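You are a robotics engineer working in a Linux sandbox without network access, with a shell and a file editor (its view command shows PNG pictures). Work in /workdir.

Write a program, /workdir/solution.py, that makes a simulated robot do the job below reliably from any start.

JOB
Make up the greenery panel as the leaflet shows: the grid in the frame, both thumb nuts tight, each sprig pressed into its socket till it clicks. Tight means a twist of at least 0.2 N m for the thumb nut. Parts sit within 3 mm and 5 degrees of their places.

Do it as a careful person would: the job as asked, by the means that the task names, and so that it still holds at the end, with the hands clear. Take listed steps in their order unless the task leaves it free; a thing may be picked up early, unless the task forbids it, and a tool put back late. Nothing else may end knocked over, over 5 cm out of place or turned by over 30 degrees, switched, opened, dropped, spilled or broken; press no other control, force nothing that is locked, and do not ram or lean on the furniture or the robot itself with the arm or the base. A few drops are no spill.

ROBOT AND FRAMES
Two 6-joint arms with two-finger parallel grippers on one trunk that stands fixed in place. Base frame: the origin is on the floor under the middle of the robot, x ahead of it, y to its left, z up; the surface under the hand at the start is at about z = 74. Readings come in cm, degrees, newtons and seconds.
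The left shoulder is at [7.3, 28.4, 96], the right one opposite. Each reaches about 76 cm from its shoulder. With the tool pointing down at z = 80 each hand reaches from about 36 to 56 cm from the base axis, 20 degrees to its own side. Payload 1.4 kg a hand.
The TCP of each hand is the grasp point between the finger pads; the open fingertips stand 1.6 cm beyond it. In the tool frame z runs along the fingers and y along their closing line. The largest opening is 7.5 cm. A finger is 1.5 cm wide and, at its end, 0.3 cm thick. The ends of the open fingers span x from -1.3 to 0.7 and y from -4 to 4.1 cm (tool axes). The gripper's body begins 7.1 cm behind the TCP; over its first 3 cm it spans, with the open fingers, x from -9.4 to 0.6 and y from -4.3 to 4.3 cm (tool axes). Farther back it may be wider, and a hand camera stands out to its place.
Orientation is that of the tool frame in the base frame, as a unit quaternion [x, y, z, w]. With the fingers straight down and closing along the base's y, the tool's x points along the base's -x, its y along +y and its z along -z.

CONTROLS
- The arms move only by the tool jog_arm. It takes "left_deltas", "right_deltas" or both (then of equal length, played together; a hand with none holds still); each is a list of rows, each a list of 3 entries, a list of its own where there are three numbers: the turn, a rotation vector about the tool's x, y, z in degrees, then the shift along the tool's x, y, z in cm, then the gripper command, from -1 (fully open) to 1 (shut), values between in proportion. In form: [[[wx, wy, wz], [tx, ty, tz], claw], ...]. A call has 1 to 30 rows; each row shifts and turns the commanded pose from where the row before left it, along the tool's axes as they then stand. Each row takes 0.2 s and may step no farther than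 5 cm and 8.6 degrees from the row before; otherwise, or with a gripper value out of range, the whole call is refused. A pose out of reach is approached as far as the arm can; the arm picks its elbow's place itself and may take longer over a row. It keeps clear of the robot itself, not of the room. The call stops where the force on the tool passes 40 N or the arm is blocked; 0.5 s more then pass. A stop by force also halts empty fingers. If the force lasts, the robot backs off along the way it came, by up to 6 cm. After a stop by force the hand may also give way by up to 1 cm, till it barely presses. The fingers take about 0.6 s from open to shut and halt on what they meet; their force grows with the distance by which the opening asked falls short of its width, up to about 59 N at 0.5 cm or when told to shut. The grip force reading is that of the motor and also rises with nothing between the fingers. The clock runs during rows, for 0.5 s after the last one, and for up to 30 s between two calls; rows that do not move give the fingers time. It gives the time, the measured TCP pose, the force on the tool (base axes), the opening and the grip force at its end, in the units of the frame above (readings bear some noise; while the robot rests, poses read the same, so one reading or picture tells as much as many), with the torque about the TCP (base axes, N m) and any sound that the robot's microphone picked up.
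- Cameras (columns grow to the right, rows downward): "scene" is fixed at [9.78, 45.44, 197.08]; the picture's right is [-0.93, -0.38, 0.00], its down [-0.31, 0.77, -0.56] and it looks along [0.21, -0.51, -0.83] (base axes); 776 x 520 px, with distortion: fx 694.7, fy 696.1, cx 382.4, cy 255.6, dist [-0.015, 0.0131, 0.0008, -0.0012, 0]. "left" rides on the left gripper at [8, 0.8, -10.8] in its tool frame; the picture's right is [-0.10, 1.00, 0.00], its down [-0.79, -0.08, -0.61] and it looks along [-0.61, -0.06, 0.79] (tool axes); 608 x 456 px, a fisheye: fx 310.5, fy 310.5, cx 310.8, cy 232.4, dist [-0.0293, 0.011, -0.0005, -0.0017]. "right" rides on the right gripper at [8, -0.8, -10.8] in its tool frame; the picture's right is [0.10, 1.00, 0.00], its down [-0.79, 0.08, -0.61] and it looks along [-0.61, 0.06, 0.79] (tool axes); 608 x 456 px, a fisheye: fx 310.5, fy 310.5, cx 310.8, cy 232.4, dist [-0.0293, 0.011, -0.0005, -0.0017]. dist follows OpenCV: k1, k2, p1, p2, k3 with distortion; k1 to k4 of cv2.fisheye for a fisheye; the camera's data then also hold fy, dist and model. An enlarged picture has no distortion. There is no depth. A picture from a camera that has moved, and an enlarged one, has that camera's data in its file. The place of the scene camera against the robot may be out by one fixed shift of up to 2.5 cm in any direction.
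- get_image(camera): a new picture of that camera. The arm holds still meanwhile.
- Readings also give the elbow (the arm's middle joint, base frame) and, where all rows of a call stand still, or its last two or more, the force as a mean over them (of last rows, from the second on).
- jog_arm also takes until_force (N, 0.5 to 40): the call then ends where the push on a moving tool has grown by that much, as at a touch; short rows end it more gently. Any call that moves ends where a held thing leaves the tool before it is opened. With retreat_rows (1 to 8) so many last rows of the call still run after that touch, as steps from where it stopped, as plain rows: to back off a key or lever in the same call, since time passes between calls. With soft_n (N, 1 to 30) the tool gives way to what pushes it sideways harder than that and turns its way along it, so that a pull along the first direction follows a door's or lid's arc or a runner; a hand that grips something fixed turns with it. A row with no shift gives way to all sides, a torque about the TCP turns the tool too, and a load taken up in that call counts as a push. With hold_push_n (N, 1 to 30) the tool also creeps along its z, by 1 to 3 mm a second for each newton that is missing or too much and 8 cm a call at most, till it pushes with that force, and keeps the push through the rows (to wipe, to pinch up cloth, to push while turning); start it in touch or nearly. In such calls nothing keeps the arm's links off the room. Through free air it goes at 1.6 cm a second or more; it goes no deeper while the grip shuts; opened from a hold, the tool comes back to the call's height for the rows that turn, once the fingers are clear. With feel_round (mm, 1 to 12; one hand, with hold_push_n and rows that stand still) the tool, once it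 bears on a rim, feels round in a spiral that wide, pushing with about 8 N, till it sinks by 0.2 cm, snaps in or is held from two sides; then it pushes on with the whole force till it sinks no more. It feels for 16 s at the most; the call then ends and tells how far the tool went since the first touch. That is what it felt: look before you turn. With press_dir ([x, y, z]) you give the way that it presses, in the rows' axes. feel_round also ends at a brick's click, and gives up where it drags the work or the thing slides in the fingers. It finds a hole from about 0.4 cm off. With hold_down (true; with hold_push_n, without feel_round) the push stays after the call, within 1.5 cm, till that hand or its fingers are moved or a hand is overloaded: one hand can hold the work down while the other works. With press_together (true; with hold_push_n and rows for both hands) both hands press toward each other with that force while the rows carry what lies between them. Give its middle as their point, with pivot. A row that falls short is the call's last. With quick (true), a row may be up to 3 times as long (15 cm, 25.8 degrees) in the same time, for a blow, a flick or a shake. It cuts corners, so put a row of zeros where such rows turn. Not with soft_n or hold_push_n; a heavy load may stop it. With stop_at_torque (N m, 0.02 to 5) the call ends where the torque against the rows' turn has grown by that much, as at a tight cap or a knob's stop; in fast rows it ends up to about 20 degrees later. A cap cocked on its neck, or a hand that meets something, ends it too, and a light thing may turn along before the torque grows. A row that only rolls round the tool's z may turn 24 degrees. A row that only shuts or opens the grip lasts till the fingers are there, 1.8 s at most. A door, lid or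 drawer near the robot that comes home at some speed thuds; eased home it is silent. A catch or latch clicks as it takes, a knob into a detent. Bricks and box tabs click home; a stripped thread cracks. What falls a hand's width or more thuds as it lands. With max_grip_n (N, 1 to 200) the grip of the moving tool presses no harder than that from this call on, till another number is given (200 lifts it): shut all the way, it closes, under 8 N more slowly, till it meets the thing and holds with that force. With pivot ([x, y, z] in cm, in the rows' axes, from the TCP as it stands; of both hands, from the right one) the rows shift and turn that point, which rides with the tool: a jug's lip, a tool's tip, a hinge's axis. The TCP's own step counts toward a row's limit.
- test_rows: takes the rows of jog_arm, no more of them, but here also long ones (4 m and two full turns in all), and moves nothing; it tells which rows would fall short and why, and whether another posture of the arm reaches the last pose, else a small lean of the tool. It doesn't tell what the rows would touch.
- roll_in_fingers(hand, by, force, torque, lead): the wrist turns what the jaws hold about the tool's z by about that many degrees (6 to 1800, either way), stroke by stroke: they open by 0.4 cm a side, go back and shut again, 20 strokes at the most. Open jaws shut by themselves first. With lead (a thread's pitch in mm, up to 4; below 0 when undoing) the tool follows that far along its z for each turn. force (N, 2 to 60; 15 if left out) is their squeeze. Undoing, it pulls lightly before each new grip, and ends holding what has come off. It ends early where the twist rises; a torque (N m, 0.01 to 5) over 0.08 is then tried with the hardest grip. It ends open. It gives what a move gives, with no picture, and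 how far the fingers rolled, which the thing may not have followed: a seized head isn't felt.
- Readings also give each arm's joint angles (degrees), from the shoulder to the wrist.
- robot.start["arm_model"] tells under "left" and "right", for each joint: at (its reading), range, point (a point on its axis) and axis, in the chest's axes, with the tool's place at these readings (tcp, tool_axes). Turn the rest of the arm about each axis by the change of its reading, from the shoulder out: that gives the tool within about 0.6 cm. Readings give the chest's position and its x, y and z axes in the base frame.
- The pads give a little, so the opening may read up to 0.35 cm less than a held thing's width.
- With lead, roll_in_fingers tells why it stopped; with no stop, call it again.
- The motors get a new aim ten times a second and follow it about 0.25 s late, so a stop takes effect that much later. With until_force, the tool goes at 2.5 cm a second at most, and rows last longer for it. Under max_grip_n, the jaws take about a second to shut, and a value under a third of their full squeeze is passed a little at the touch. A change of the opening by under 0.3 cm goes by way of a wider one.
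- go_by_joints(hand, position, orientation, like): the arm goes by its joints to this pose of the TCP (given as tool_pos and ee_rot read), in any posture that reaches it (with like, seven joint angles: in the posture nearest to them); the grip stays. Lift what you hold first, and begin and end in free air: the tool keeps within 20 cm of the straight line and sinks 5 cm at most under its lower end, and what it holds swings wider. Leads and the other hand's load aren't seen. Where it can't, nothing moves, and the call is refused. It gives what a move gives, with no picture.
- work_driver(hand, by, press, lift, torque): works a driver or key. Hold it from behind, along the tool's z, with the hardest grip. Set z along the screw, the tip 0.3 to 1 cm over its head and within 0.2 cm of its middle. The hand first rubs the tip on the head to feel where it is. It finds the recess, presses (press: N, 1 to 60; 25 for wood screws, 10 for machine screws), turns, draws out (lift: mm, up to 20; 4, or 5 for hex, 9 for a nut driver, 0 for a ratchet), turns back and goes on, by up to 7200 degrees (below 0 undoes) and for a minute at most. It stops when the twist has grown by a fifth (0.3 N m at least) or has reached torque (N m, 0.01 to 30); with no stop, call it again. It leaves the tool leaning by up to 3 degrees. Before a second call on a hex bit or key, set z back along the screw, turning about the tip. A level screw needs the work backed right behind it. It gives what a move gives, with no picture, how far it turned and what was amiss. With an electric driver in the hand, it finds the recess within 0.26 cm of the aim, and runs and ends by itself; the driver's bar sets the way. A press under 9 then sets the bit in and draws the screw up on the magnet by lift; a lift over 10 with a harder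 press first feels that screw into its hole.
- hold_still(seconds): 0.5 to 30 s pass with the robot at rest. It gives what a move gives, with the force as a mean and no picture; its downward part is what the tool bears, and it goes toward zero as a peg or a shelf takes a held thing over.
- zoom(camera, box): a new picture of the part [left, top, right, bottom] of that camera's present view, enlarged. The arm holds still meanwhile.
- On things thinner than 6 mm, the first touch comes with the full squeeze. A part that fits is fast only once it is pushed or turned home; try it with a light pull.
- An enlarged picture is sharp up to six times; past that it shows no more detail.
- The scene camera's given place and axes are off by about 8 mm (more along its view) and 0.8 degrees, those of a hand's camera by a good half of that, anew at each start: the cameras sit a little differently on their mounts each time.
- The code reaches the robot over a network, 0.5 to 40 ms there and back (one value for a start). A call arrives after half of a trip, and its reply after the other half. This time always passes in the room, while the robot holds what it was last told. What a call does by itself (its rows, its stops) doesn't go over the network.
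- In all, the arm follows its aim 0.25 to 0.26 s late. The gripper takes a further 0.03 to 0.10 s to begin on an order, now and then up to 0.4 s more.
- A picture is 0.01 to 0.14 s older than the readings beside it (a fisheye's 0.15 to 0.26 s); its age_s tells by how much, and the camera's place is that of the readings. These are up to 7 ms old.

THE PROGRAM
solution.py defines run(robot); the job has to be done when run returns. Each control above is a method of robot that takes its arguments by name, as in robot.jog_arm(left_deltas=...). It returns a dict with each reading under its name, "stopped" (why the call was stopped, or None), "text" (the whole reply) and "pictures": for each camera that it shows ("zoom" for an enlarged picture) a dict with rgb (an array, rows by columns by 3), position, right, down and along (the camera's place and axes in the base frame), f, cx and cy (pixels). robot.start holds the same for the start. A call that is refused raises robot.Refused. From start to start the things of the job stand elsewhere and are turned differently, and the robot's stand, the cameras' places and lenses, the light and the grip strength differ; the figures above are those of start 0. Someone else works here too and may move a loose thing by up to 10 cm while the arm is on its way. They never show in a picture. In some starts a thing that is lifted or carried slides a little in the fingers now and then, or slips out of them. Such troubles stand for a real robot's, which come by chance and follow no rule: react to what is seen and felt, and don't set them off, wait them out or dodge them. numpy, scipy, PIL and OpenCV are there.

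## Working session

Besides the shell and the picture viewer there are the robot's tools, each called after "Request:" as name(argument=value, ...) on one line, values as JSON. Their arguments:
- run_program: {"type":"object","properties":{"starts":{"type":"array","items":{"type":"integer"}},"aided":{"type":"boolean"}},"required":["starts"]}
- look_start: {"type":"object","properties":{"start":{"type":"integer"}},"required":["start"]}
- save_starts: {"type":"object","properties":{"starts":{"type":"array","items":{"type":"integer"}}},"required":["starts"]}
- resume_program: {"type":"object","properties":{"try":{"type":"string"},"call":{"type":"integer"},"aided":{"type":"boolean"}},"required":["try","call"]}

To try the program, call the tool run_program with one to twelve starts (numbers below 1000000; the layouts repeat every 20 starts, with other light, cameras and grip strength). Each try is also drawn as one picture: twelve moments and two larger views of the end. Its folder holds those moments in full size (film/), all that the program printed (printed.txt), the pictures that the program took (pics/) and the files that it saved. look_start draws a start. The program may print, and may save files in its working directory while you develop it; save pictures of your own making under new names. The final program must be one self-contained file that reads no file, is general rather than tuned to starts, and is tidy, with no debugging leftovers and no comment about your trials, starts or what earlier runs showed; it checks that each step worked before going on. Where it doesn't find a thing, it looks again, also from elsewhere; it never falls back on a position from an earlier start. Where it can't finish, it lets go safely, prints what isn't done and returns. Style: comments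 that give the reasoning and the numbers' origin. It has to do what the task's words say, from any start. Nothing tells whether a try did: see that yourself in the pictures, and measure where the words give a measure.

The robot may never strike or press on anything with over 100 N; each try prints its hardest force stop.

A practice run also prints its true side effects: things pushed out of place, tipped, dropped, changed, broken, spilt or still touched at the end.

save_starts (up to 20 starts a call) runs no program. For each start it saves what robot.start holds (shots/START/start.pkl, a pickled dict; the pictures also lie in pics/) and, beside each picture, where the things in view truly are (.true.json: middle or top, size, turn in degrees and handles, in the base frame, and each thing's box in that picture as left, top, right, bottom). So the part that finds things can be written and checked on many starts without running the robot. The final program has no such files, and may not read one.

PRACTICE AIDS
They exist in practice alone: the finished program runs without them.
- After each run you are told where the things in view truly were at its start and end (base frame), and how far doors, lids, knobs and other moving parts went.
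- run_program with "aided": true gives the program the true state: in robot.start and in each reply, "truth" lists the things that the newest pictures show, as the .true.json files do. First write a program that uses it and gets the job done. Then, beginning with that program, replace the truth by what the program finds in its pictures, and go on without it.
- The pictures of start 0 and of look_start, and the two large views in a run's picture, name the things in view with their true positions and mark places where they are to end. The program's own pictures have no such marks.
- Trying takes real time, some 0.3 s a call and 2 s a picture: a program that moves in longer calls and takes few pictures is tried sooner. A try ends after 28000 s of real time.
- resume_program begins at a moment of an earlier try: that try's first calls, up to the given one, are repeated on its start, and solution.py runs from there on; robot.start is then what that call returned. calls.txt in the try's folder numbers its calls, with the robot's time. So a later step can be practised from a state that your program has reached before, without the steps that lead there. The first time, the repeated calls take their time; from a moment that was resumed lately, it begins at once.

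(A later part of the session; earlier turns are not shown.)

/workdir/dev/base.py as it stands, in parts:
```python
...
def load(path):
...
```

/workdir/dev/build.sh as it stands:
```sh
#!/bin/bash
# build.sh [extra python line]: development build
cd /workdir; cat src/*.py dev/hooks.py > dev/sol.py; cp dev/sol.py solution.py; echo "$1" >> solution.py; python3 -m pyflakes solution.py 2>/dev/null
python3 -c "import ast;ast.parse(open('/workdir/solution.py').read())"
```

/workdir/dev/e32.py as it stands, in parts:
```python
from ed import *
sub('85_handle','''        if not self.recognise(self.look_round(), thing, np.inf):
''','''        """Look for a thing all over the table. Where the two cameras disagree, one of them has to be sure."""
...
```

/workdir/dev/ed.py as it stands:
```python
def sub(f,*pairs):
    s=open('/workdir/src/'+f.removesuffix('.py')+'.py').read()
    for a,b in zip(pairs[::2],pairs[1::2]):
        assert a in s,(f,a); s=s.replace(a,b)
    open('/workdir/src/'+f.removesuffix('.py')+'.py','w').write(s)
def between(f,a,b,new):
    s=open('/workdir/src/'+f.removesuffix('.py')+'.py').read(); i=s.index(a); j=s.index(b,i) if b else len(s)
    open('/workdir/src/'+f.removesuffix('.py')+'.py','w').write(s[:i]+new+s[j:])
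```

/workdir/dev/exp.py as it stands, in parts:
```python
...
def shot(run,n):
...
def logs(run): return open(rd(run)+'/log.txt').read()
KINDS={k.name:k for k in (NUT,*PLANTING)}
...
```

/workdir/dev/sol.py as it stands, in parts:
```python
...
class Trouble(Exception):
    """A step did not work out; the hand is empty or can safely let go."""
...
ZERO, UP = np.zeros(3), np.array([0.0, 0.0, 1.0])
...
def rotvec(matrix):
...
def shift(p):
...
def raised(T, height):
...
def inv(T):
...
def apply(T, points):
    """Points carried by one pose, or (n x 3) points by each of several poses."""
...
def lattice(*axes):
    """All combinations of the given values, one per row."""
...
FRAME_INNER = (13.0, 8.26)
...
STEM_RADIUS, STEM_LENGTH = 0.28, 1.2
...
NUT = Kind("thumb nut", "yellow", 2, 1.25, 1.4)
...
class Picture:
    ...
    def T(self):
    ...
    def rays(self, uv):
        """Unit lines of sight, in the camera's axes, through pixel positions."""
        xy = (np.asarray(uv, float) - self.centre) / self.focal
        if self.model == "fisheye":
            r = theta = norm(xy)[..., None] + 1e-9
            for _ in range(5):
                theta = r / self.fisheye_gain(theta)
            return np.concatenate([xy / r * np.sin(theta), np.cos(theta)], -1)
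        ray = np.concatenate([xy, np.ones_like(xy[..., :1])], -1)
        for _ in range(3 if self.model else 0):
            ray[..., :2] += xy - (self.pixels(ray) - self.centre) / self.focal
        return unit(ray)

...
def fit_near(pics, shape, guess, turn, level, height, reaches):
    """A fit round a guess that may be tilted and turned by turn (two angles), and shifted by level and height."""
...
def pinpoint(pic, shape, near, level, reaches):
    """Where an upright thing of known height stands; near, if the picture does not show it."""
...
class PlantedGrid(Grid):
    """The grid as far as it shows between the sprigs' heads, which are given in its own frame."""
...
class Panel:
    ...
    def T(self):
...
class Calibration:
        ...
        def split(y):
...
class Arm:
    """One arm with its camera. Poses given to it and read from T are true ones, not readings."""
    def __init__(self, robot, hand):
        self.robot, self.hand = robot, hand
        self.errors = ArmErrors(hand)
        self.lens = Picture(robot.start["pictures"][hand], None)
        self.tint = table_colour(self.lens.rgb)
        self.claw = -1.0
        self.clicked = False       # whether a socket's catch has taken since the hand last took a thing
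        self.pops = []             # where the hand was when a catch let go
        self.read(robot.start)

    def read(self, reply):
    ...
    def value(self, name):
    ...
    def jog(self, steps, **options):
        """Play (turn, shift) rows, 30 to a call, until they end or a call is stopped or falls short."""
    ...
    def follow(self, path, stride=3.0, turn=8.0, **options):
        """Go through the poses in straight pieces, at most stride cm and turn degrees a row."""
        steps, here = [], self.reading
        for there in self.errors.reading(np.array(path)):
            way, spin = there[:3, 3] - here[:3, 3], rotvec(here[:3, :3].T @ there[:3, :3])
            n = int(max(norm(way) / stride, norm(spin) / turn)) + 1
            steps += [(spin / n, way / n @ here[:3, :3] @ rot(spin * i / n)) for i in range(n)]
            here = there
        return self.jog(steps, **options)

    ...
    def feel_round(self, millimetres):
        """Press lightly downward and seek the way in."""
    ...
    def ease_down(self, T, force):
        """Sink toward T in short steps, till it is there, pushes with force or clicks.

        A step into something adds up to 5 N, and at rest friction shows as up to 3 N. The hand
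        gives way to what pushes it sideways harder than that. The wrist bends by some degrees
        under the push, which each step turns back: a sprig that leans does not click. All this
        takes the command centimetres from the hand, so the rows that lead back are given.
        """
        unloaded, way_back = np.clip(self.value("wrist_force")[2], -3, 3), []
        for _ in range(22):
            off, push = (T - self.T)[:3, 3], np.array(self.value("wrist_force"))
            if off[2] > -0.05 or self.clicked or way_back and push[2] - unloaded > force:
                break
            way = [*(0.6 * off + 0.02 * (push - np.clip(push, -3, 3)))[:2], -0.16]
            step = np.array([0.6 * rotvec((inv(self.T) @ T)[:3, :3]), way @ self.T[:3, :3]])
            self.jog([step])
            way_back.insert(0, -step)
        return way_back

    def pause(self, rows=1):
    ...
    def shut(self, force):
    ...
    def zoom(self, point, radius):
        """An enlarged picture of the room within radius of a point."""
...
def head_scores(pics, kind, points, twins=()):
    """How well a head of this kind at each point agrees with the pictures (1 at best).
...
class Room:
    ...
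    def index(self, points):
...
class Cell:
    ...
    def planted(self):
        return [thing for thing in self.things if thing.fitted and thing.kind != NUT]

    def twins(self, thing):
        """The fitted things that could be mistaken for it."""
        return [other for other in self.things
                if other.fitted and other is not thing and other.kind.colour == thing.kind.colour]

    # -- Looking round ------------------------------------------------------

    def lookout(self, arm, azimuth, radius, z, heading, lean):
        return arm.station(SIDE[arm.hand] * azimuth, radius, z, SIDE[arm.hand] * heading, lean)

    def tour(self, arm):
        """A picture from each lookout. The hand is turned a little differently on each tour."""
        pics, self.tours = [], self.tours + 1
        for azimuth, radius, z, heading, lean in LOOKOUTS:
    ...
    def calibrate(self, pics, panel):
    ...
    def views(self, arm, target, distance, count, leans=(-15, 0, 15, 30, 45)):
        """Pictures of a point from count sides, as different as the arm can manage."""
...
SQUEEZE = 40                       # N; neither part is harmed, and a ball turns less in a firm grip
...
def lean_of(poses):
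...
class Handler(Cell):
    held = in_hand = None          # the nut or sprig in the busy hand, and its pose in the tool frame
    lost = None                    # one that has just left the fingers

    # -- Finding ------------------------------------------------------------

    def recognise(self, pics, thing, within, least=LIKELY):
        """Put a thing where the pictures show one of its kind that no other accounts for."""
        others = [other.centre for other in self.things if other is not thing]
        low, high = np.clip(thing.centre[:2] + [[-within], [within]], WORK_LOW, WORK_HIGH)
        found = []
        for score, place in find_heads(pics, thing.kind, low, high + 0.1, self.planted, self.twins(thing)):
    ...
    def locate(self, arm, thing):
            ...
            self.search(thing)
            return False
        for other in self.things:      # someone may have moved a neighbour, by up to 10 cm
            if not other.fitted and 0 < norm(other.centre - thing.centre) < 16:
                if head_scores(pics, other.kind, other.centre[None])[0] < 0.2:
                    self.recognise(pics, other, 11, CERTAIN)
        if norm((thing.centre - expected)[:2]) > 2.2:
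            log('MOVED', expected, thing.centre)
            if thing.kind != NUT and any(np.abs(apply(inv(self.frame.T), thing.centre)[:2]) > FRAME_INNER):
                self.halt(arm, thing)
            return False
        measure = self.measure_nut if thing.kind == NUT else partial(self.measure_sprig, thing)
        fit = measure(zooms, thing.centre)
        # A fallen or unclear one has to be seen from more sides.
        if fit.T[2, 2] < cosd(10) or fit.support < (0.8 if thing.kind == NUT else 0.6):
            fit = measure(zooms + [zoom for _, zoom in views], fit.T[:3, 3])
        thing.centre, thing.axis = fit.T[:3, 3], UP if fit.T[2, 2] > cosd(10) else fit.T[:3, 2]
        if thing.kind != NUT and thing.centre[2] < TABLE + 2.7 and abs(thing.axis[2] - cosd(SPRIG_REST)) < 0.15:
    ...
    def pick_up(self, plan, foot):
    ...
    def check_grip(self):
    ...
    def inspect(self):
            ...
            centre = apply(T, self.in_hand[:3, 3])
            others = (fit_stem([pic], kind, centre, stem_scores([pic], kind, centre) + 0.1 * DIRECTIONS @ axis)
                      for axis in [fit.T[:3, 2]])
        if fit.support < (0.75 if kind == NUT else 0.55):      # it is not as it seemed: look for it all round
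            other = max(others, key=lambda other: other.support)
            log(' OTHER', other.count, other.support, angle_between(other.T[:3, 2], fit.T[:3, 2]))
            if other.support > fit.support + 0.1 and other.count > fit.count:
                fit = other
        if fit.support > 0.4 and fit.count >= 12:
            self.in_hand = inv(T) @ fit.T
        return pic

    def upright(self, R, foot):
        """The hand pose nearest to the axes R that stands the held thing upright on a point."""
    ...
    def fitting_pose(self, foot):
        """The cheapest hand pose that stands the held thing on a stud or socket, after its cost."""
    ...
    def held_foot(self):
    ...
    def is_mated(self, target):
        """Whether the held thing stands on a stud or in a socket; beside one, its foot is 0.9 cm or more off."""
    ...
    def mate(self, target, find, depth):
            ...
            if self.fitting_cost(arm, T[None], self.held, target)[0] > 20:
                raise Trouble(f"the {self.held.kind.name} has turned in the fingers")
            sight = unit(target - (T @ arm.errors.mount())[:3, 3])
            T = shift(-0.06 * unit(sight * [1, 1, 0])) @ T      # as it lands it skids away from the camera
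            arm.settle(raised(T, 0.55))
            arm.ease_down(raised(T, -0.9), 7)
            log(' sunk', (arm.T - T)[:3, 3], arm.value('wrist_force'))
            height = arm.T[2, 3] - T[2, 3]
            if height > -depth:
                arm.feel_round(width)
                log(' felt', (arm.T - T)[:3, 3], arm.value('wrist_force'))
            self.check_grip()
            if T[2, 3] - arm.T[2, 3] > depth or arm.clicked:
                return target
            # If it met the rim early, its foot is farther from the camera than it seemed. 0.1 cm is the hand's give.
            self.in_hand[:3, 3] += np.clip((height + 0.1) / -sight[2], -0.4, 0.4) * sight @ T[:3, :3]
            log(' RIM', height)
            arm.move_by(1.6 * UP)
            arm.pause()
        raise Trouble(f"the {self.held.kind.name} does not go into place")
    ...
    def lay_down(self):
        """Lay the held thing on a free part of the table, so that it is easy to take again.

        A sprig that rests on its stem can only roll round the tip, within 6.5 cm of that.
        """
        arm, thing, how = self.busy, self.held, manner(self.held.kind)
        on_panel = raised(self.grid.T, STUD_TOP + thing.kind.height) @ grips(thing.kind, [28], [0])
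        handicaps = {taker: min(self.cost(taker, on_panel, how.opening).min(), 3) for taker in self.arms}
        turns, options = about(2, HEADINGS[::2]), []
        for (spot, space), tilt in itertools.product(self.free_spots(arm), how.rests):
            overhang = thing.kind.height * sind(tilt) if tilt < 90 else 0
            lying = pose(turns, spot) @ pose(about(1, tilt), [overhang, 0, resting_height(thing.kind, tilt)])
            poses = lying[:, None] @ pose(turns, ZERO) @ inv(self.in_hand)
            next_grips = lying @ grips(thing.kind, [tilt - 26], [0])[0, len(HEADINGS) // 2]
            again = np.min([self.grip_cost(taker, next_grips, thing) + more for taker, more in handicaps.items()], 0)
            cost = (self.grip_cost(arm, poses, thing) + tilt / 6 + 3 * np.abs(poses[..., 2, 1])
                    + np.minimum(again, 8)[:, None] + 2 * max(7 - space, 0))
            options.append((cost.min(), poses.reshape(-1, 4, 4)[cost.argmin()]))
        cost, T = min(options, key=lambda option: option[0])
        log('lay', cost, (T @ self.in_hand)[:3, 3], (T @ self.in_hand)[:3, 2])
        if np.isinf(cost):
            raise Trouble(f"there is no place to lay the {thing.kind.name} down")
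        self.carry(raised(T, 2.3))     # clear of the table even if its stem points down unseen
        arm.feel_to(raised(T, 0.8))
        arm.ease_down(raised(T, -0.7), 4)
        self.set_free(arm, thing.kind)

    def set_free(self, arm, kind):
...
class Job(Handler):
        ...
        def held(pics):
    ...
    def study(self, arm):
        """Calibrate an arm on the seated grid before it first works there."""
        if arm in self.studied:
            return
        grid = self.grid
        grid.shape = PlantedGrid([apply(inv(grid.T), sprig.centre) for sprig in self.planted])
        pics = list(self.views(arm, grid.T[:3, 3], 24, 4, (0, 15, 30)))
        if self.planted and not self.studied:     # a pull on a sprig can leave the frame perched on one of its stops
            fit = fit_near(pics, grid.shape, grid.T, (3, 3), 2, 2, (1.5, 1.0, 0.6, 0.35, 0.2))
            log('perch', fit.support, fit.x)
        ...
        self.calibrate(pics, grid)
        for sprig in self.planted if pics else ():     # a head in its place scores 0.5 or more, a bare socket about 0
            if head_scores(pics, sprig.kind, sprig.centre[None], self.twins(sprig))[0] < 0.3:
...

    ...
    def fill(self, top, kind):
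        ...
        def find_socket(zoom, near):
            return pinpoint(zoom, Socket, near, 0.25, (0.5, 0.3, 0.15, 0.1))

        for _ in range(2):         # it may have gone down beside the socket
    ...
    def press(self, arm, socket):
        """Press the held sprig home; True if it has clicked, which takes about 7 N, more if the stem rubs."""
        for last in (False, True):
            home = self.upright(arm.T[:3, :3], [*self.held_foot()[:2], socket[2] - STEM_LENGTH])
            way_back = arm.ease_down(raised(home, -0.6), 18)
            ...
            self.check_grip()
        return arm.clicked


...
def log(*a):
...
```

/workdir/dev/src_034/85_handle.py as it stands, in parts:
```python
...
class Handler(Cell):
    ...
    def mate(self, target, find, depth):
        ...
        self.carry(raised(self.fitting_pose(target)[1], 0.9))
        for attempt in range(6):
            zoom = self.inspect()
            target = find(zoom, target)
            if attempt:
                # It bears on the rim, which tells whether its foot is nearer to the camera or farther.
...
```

```bash
cd /workdir/dev; cat > e34.py <<'EOF'
from ed import *
sub('60_arm', '''        self.pops = []             # where the hand was when a catch let go
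''', '''        self.pops = []             # where the hand was when a catch let go
        self.strain = []           # the (turn, shift) steps that have taken the command away from the hand
''',
'''        steps, here = [], self.reading
''', '''        steps, here, self.strain = [], self.reading, []
''',
'''        under the push, which each step turns back: a sprig that leans does not click. All this
        takes the command centimetres from the hand, so the rows that lead back are given.
        """
        unloaded, way_back = np.clip(self.value("wrist_force")[2], -3, 3), []
        for _ in range(22):
''', '''        under the push, which each step turns back: a sprig that leans does not click.
        """
        unloaded, start = np.clip(self.value("wrist_force")[2], -3, 3), self.T
        for count in range(22):
''',
'self.clicked or way_back and push', 'self.clicked or count and push',
'''            way_back.insert(0, -step)
        return way_back
''', '''            self.strain.append(step)
        gone = inv(start) @ self.T
        self.strain.append(-np.array([rotvec(gone[:3, :3]), gone[:3, 3]]))

    def relax(self):
        """Stop pushing after ease_down; else the hand jumps by centimetres as it comes free."""
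        strain, self.strain = sum(self.strain), []
        log(' relax', strain.ravel())
        self.jog([-strain / 5] * 5)
        log(' relaxed', self.value('wrist_force'))
''')
sub('85_handle', '''            if height > -depth:
                arm.feel_round(width)
''', '''            if height > -depth:
                arm.relax()
                arm.feel_round(width)
''',
'''        arm.ease_down(raised(T, -0.7), 4)
''', '''        arm.ease_down(raised(T, -0.7), 4)
        arm.relax()
''',
'''    lost = None                    # one that has just left the fingers
''', '''    plain = False                  # whether the last look showed which way it points
    lost = None                    # one that has just left the fingers
''',
'''        for _ in range(5):
            self.pick_up(plan, foot)
            if self.is_mated(foot) or self.fitting_pose(foot)[0] < 12:
''', '''        for attempt in range(6):
            self.pick_up(plan, foot)
            if self.is_mated(foot) or (self.plain or attempt > 3) and self.fitting_pose(foot)[0] < 12:
''',
'''        if fit.support > 0.4 and fit.count >= 12:
            self.in_hand''', '''        self.plain = fit.support > 0.4 and fit.count >= 12
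        if self.plain:
            self.in_hand''')
between('90_job', '''        for last in (False, True):
            home''', '''        return arm.clicked
''', '''        for last in (False, False, True):
            home = self.upright(arm.T[:3, :3], [*self.held_foot()[:2], socket[2] - STEM_LENGTH])
            arm.ease_down(raised(home, -0.6), 18)
            log(' press', (arm.T - home)[:3, 3], rotvec((inv(home) @ arm.T)[:3, :3]), int(lean_of(home)), arm.value('wrist_force'), arm.clicked, len(arm.strain))
            beside = arm.T[2, 3] < home[2, 3] - 0.42      # the hand's give at 18 N accounts for 0.3 cm
            arm.relax()
            if arm.clicked or beside or last:
                break
            for force in (2, SQUEEZE):     # it leans in the socket, and rights itself in a slack grip
                arm.shut(force)
                log(' RIGHTED', arm.clicked, arm.gap, arm.value('grasp_force'), (arm.T - home)[:3, 3])
            self.check_grip()
''')
between('90_job', '''        grid = self.grid
        grid.shape''', '''        for sprig in self.planted if pics''', '''        grid, fitted = self.grid, [thing for thing in self.things if thing.fitted]
        places = [grid.seat_of(thing) for thing in fitted]
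        grid.shape = PlantedGrid([place for place, thing in zip(places, fitted) if thing.kind != NUT])
        pics = list(self.views(arm, grid.T[:3, 3], 24, 4, (0, 15, 30)))
        if pics and self.planted and not self.studied:
            self.track_panel(pics)
        self.calibrate(pics, grid)
        for thing, place in zip(fitted, places):
            thing.centre = apply(grid.T, place)
''')
EOF
grep -n "fitted" ../src/*.py | cut -c1-170
```

```text
../src/70_world.py:14:        self.fitted = False
../src/80_cell.py:22:        return [thing for thing in self.things if thing.fitted and thing.kind != NUT]
../src/80_cell.py:25:        """The fitted things that could be mistaken for it."""
../src/80_cell.py:27:                if other.fitted and other is not thing and other.kind.colour == thing.kind.colour]
../src/85_handle.py:99:            if not other.fitted and 0 < norm(other.centre - thing.centre) < 16:
../src/85_handle.py:224:        loose = [thing for thing in self.things if thing.kind == kind and not thing.fitted]
../src/85_handle.py:263:        """The direction in which to lift a thing: straight up, unless it lies under the heads of fitted sprigs."""
../src/85_handle.py:268:            cost += other.fitted * np.maximum(overlap, 0).mean(0)
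../src/85_handle.py:276:            if not other.fitted and other.kind != NUT and other.centre[2] > max(thing.centre[2] + 0.8, TABLE + 3):
../src/90_job.py:61:            thing.fitted |= arm.clicked
../src/90_job.py:64:                if self.held and not thing.fitted:
../src/90_job.py:75:                thing.centre[2] = TABLE + thing.kind.height + thing.fitted * (FRAME_FLOOR + SOCKET_TOP - STEM_LENGTH)
../src/90_job.py:198:                self.lost, sprig.fitted = sprig, False
../src/90_job.py:246:        nut.fitted, nut.axis, nut.centre = True, UP, stud + (EYE_TOP + NUT.height - top[2]) * UP
../src/90_job.py:278:                self.nuts.pop(x).fitted = False
../src/90_job.py:352:        return next((thing for thing in self.things if thing.fitted and norm((thing.centre - socket)[:2]) < 2), None)
../src/90_job.py:363:            sprig.fitted = self.take(plan) and self.is_mated(socket)
../src/90_job.py:364:            was_loose = not sprig.fitted or self.press(plan.arm, socket)
../src/90_job.py:365:            log('SECURED', sprig.fitted, was_loose)
../src/90_job.py:382:                self.held.fitted = True
```

```bash
cd /workdir/dev; python3 - <<'EOF'
s=open('e34.py').read()
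i=s.index("between('90_job', '''        grid = self.grid")
s=s[:i]+"""between('90_job', '''        if self.planted and not self.studied: ''', '''        self.calibrate(pics, grid)''', '''        if pics and self.planted and not self.studied:
            self.track_panel(pics)
''')
sub('90_job', '''    def nearness(self, point):''', '''    def track_panel(self, pics):
        \"\"\"Find the planted panel: a pull on a sprig can leave it shifted, or perched on one of its stops.\"\"\"
        grid, ways = self.grid, lattice(np.linspace(-4, 4, 17), np.linspace(-4, 4, 17), [0, 0.5])
        best = sum(head_scores(pics, sprig.kind, sprig.centre + ways) for sprig in self.planted).argmax()
        fit = max((fit_near(pics, grid.shape, shift(way) @ grid.T, (3, 3), 2, 2, (1.5, 1.0, 0.6, 0.35, 0.2))
                   for way in (ZERO, ways[best])), key=lambda fit: fit.support)
        log('perch', fit.support, (fit.T - grid.T)[:3, 3], fit.x[:3], ways[best])
        if fit.support < 0.3:      # even among all the heads, a true fit has about 0.4
            raise Trouble("the panel is not where it lay")
        if np.any(np.abs(fit.T - grid.T)[:3, 3] > [0.8, 0.8, 0.35]):
            for thing in self.things:
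                if thing.fitted:
                    thing.centre[:2] = apply(fit.T @ inv(grid.T), thing.centre)[:2]
            grid.rest = grid.rest @ inv(grid.T) @ fit.T

    def nearness(self, point):''')
"""
open('e34.py','w').write(s)
EOF
python3 e34.py && ./build.sh && grep -n -B6 "^perch 0.35" ../runs/043_start107/log.txt | grep "#"; cat > t46.py <<'EOF'
from exp import *
import sol, types
sol.log=lambda *a: print(*[np.round(x,2) if not isinstance(x,str) else x for x in a])
for run in [(46,154),(46,159),(43,107),(43,114),(41,99)]:
    L=logs(run).splitlines()
    for i,l in enumerate(L):
        if l.startswith('perch') and float(l.split()[1])<0.47:
            ns=[int(x.split()[0][1:]) for x in L[max(0,i-12):i] if x.startswith('  #') and 'look' in x][-4:]
            pics=[shot(run,n) for n in ns]; p=pics[-1]
            for t in p.things: t.kind=KINDS[t.kind.name]
            j=types.SimpleNamespace(grid=p.grid,things=p.things,planted=[t for t in p.things if t.fitted and t.kind!=NUT])
            print(run,ns,l[:10],end=' -> ')
            try: Job.track_panel(j,pics)
            except Trouble as e: print('    ',e)
EOF
time python3 t46.py
```

```text
614-  #1157 look
615-  #1160 look
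616-  #1163 look
617-  #1166 look
(46, 154) [952, 955, 958, 961] perch 0.19 -> perch 0.51 [-0.96  1.35  0.87] [ 2.44 -1.55  1.68] [-0.5  1.   0.5]
(46, 154) [984, 987, 990, 993] perch 0.46 -> perch 0.46 [-0.04  0.02  0.93] [ 2.57 -1.71  0.04] [-1.   1.5  0.5]
(46, 159) [1096, 1099, 1102, 1105] perch 0.41 -> perch 0.41 [ 0.13 -0.01 -0.08] [ 0.55  0.51 -0.25] [0. 0. 0.]
(46, 159) [1242, 1246, 1249, 1252] perch 0.25 -> perch 0.59 [ 1.44 -1.55  0.61] [-0.7   2.15 -0.47] [ 1.5 -1.5  0.5]
(46, 159) [1255, 1259, 1262, 1265] perch 0.16 -> perch 0.33 [ 1.77 -1.23  0.56] [-0.09  2.28  0.96] [ 1.5 -1.5  0.5]
(46, 159) [1319, 1322, 1326, 1329] perch 0.06 -> perch 0.06 [ 1.35 -0.89  1.2 ] [ 1.65 -5.62  0.11] [-4. -4.  0.]
     the panel is not where it lay
(43, 107) [1157, 1160, 1163, 1166] perch 0.35 -> perch 0.34 [ 0.02 -0.68  0.38] [ 0.29 -2.51 -0.  ] [0.  4.  0.5]
(43, 114) [909, 912, 915, 918] perch 0.38 -> perch 0.37 [-0.09  0.03  0.05] [ 0.2   0.12 -0.2 ] [0. 0. 0.]
(43, 114) [1828, 1831, 1834, 1837] perch 0.37 -> perch 0.37 [ 0.1  -0.06  0.05] [-0.01  0.07 -0.37] [0. 0. 0.]
(41, 99) [723, 726, 729, 732] perch 0.45 -> perch 0.46 [ 0.   -0.06 -0.03] [ 0.06 -0.09 -0.05] [0. 0. 0.]
(41, 99) [1176, 1179, 1182, 1185] perch 0.45 -> perch 0.46 [0.05 0.12 0.07] [0.85 0.48 0.08] [0. 0. 0.]
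(41, 99) [1245, 1248, 1251, 1254] perch 0.38 -> perch 0.38 [ 0.04 -0.05  0.06] [ 0.46  0.08 -0.02] [0. 0. 0.]
real	0m7.701s
user	0m7.051s
sys	0m0.636s
```

```bash
cd /workdir/dev; python3 - <<'EOF'
import pickle
rows=pickle.load(open('/tmp/t42.pkl','rb'))
print(len(rows))
for r in sorted(rows,key=lambda r:r[5][1])[:22]: print(r[0],r[1],r[2],round(r[3]),r[5][:2])
EOF
```

```text
607
(37, 30) 537 rim 54 (0, 0.0)
(43, 113) 963 ok 30 (1, 0.01)
(37, 26) 797 fail 27 (6, 0.06)
(37, 26) 701 fail 28 (16, 0.16)
(37, 26) 595 fail 44 (18, 0.25)
(41, 96) 584 ok 44 (20, 0.25)
(43, 108) 827 ok 59 (22, 0.29)
(42, 108) 818 ok 63 (28, 0.41)
(38, 76) 910 ok 36 (37, 0.45)
(40, 89) 649 ok 27 (44, 0.45)
(44, 128) 755 rim 27 (44, 0.45)
(37, 54) 879 fail 60 (33, 0.46)
(39, 63) 440 ok 26 (45, 0.46)
(42, 103) 1174 fail 21 (46, 0.47)
(38, 68) 903 ok 27 (47, 0.48)
(38, 68) 945 ok 28 (47, 0.48)
(38, 79) 872 fail 59 (41, 0.48)
(36, 38) 575 fail 51 (42, 0.5)
(38, 76) 948 ok 27 (49, 0.5)
(40, 80) 451 ok 51 (41, 0.5)
(43, 108) 919 ok 51 (49, 0.5)
(36, 31) 413 fail 51 (38, 0.51)
```

```bash
cd /workdir/dev; cat > e35.py <<'EOF'
from ed import *
sub('85_handle', '''            if thing.kind != NUT and any(np.abs(apply(inv(self.frame.T), thing.centre)[:2]) > FRAME_INNER):
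''', '''            if thing.kind != NUT and not self.in_frame(thing):
''')
sub('80_cell', '''    # -- Looking round -----''', '''    def in_frame(self, thing):
        return all(np.abs(apply(inv(self.frame.T), thing.centre)[:2]) < FRAME_INNER)

    # -- Looking round -----''')
sub('90_job', '''            return pinpoint(zoom, Socket, near, 0.25, (0.5, 0.3, 0.15, 0.1))
''', '''            socket = pinpoint(zoom, Socket, near, 0.25, (0.5, 0.3, 0.15, 0.1))
            if socket is near and self.in_frame(self.held):
                raise Trouble("the panel has moved with the sprig that was lifted from it")
            return socket
''')
EOF
python3 e35.py; cat >> hooks.py <<'EOF'
def watch():
    """pictures during the descent of a sprig"""
    ease, mate, on = Arm.ease_down, Handler.mate, []
    def my_mate(job, target, *a):
        on[:] = [target] if job.held.kind != NUT else []
        try: return mate(job, target, *a)
        finally: on[:] = []
    def my_ease(arm, T, force):
        if not on or lean_of(T) < 40: return ease(arm, T, force)
        jog, n = arm.jog, [0]
        def my_jog(*a, **k):
            if n[0] % 4 == 0 and n[0]: arm.zoom(on[0] + 0.5 * UP, 2.5)
            n[0] += 1; return jog(*a, **k)
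        arm.jog = my_jog
        try: return ease(arm, T, force)
        finally: del arm.jog; arm.zoom(on[0] + 0.5 * UP, 2.5)
    Arm.ease_down, Handler.mate = my_ease, my_mate
EOF
sed -n 1,15p hooks.py | cut -c1-200; sed -n 44,56p hooks.py | cut -c1-220
```

```text
# ---- development hooks (never part of the final file)
import pickle as _pickle
np.set_printoptions(precision=2, suppress=True, linewidth=190)
def log(*a):
    with open('log.txt', 'a') as f: print(*[round(float(x), 2) if isinstance(x, (float, np.floating)) else x for x in a], file=f)
class _P(_pickle.Pickler):
    def persistent_id(s, o):
        if isinstance(o, Picture):
            for k in ('smooth', 'colours', 'clear'): o.__dict__.pop(k, None)
            o.masks = {}
        if isinstance(o, type) and globals().get(o.__name__) is o and o.__module__ == __name__: return 'class ' + o.__name__
        if isinstance(o, Room) and not s.room: return 'room'
        return 'robot' if o is s.robot and o is not None else None
    _last[0] = _count[0]
    dump((job, left, _count[0]), f'cp{left}.pkl', job.robot); log('checkpoint', left, 'call', _count[0])
def _wrap(name):
    f = getattr(Arm, name)
    def g(arm, *a):
        import os, copy
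        p = f(arm, *a); os.makedirs('p', exist_ok=True)
        q = copy.copy(p); q.rgb = cv2.imencode('.jpg', p.rgb[:, :, ::-1], [1, 97, cv2.IMWRITE_JPEG_SAMPLING_FACTOR, cv2.IMWRITE_JPEG_SAMPLING_FACTOR_444])[1]; q.arm = copy.copy(arm); q.arm.lens = q.arm.reply = None
        J = _job[0]
        dump((q, a, J.in_hand, J.held, J.things, J.grid, J.frame), f'p/{_count[0]}.pkl', arm.robot); log(f'  #{_count[0]}', name)
        return p
    setattr(Arm, name, g)
_job = [None]
```

```bash
cd /workdir/dev; ./build.sh "STEP_CALLS=500
watch()
if START in (140,141): SPRIG_MANNER = SPRIG_MANNER._replace(best_lean=52 if START==140 else 60)
if START==142: tilts([-9,9,-7,-8,8])
if START==143: SPRIG_MANNER = SPRIG_MANNER._replace(best_lean=20)"
```

```text
(no output)
```

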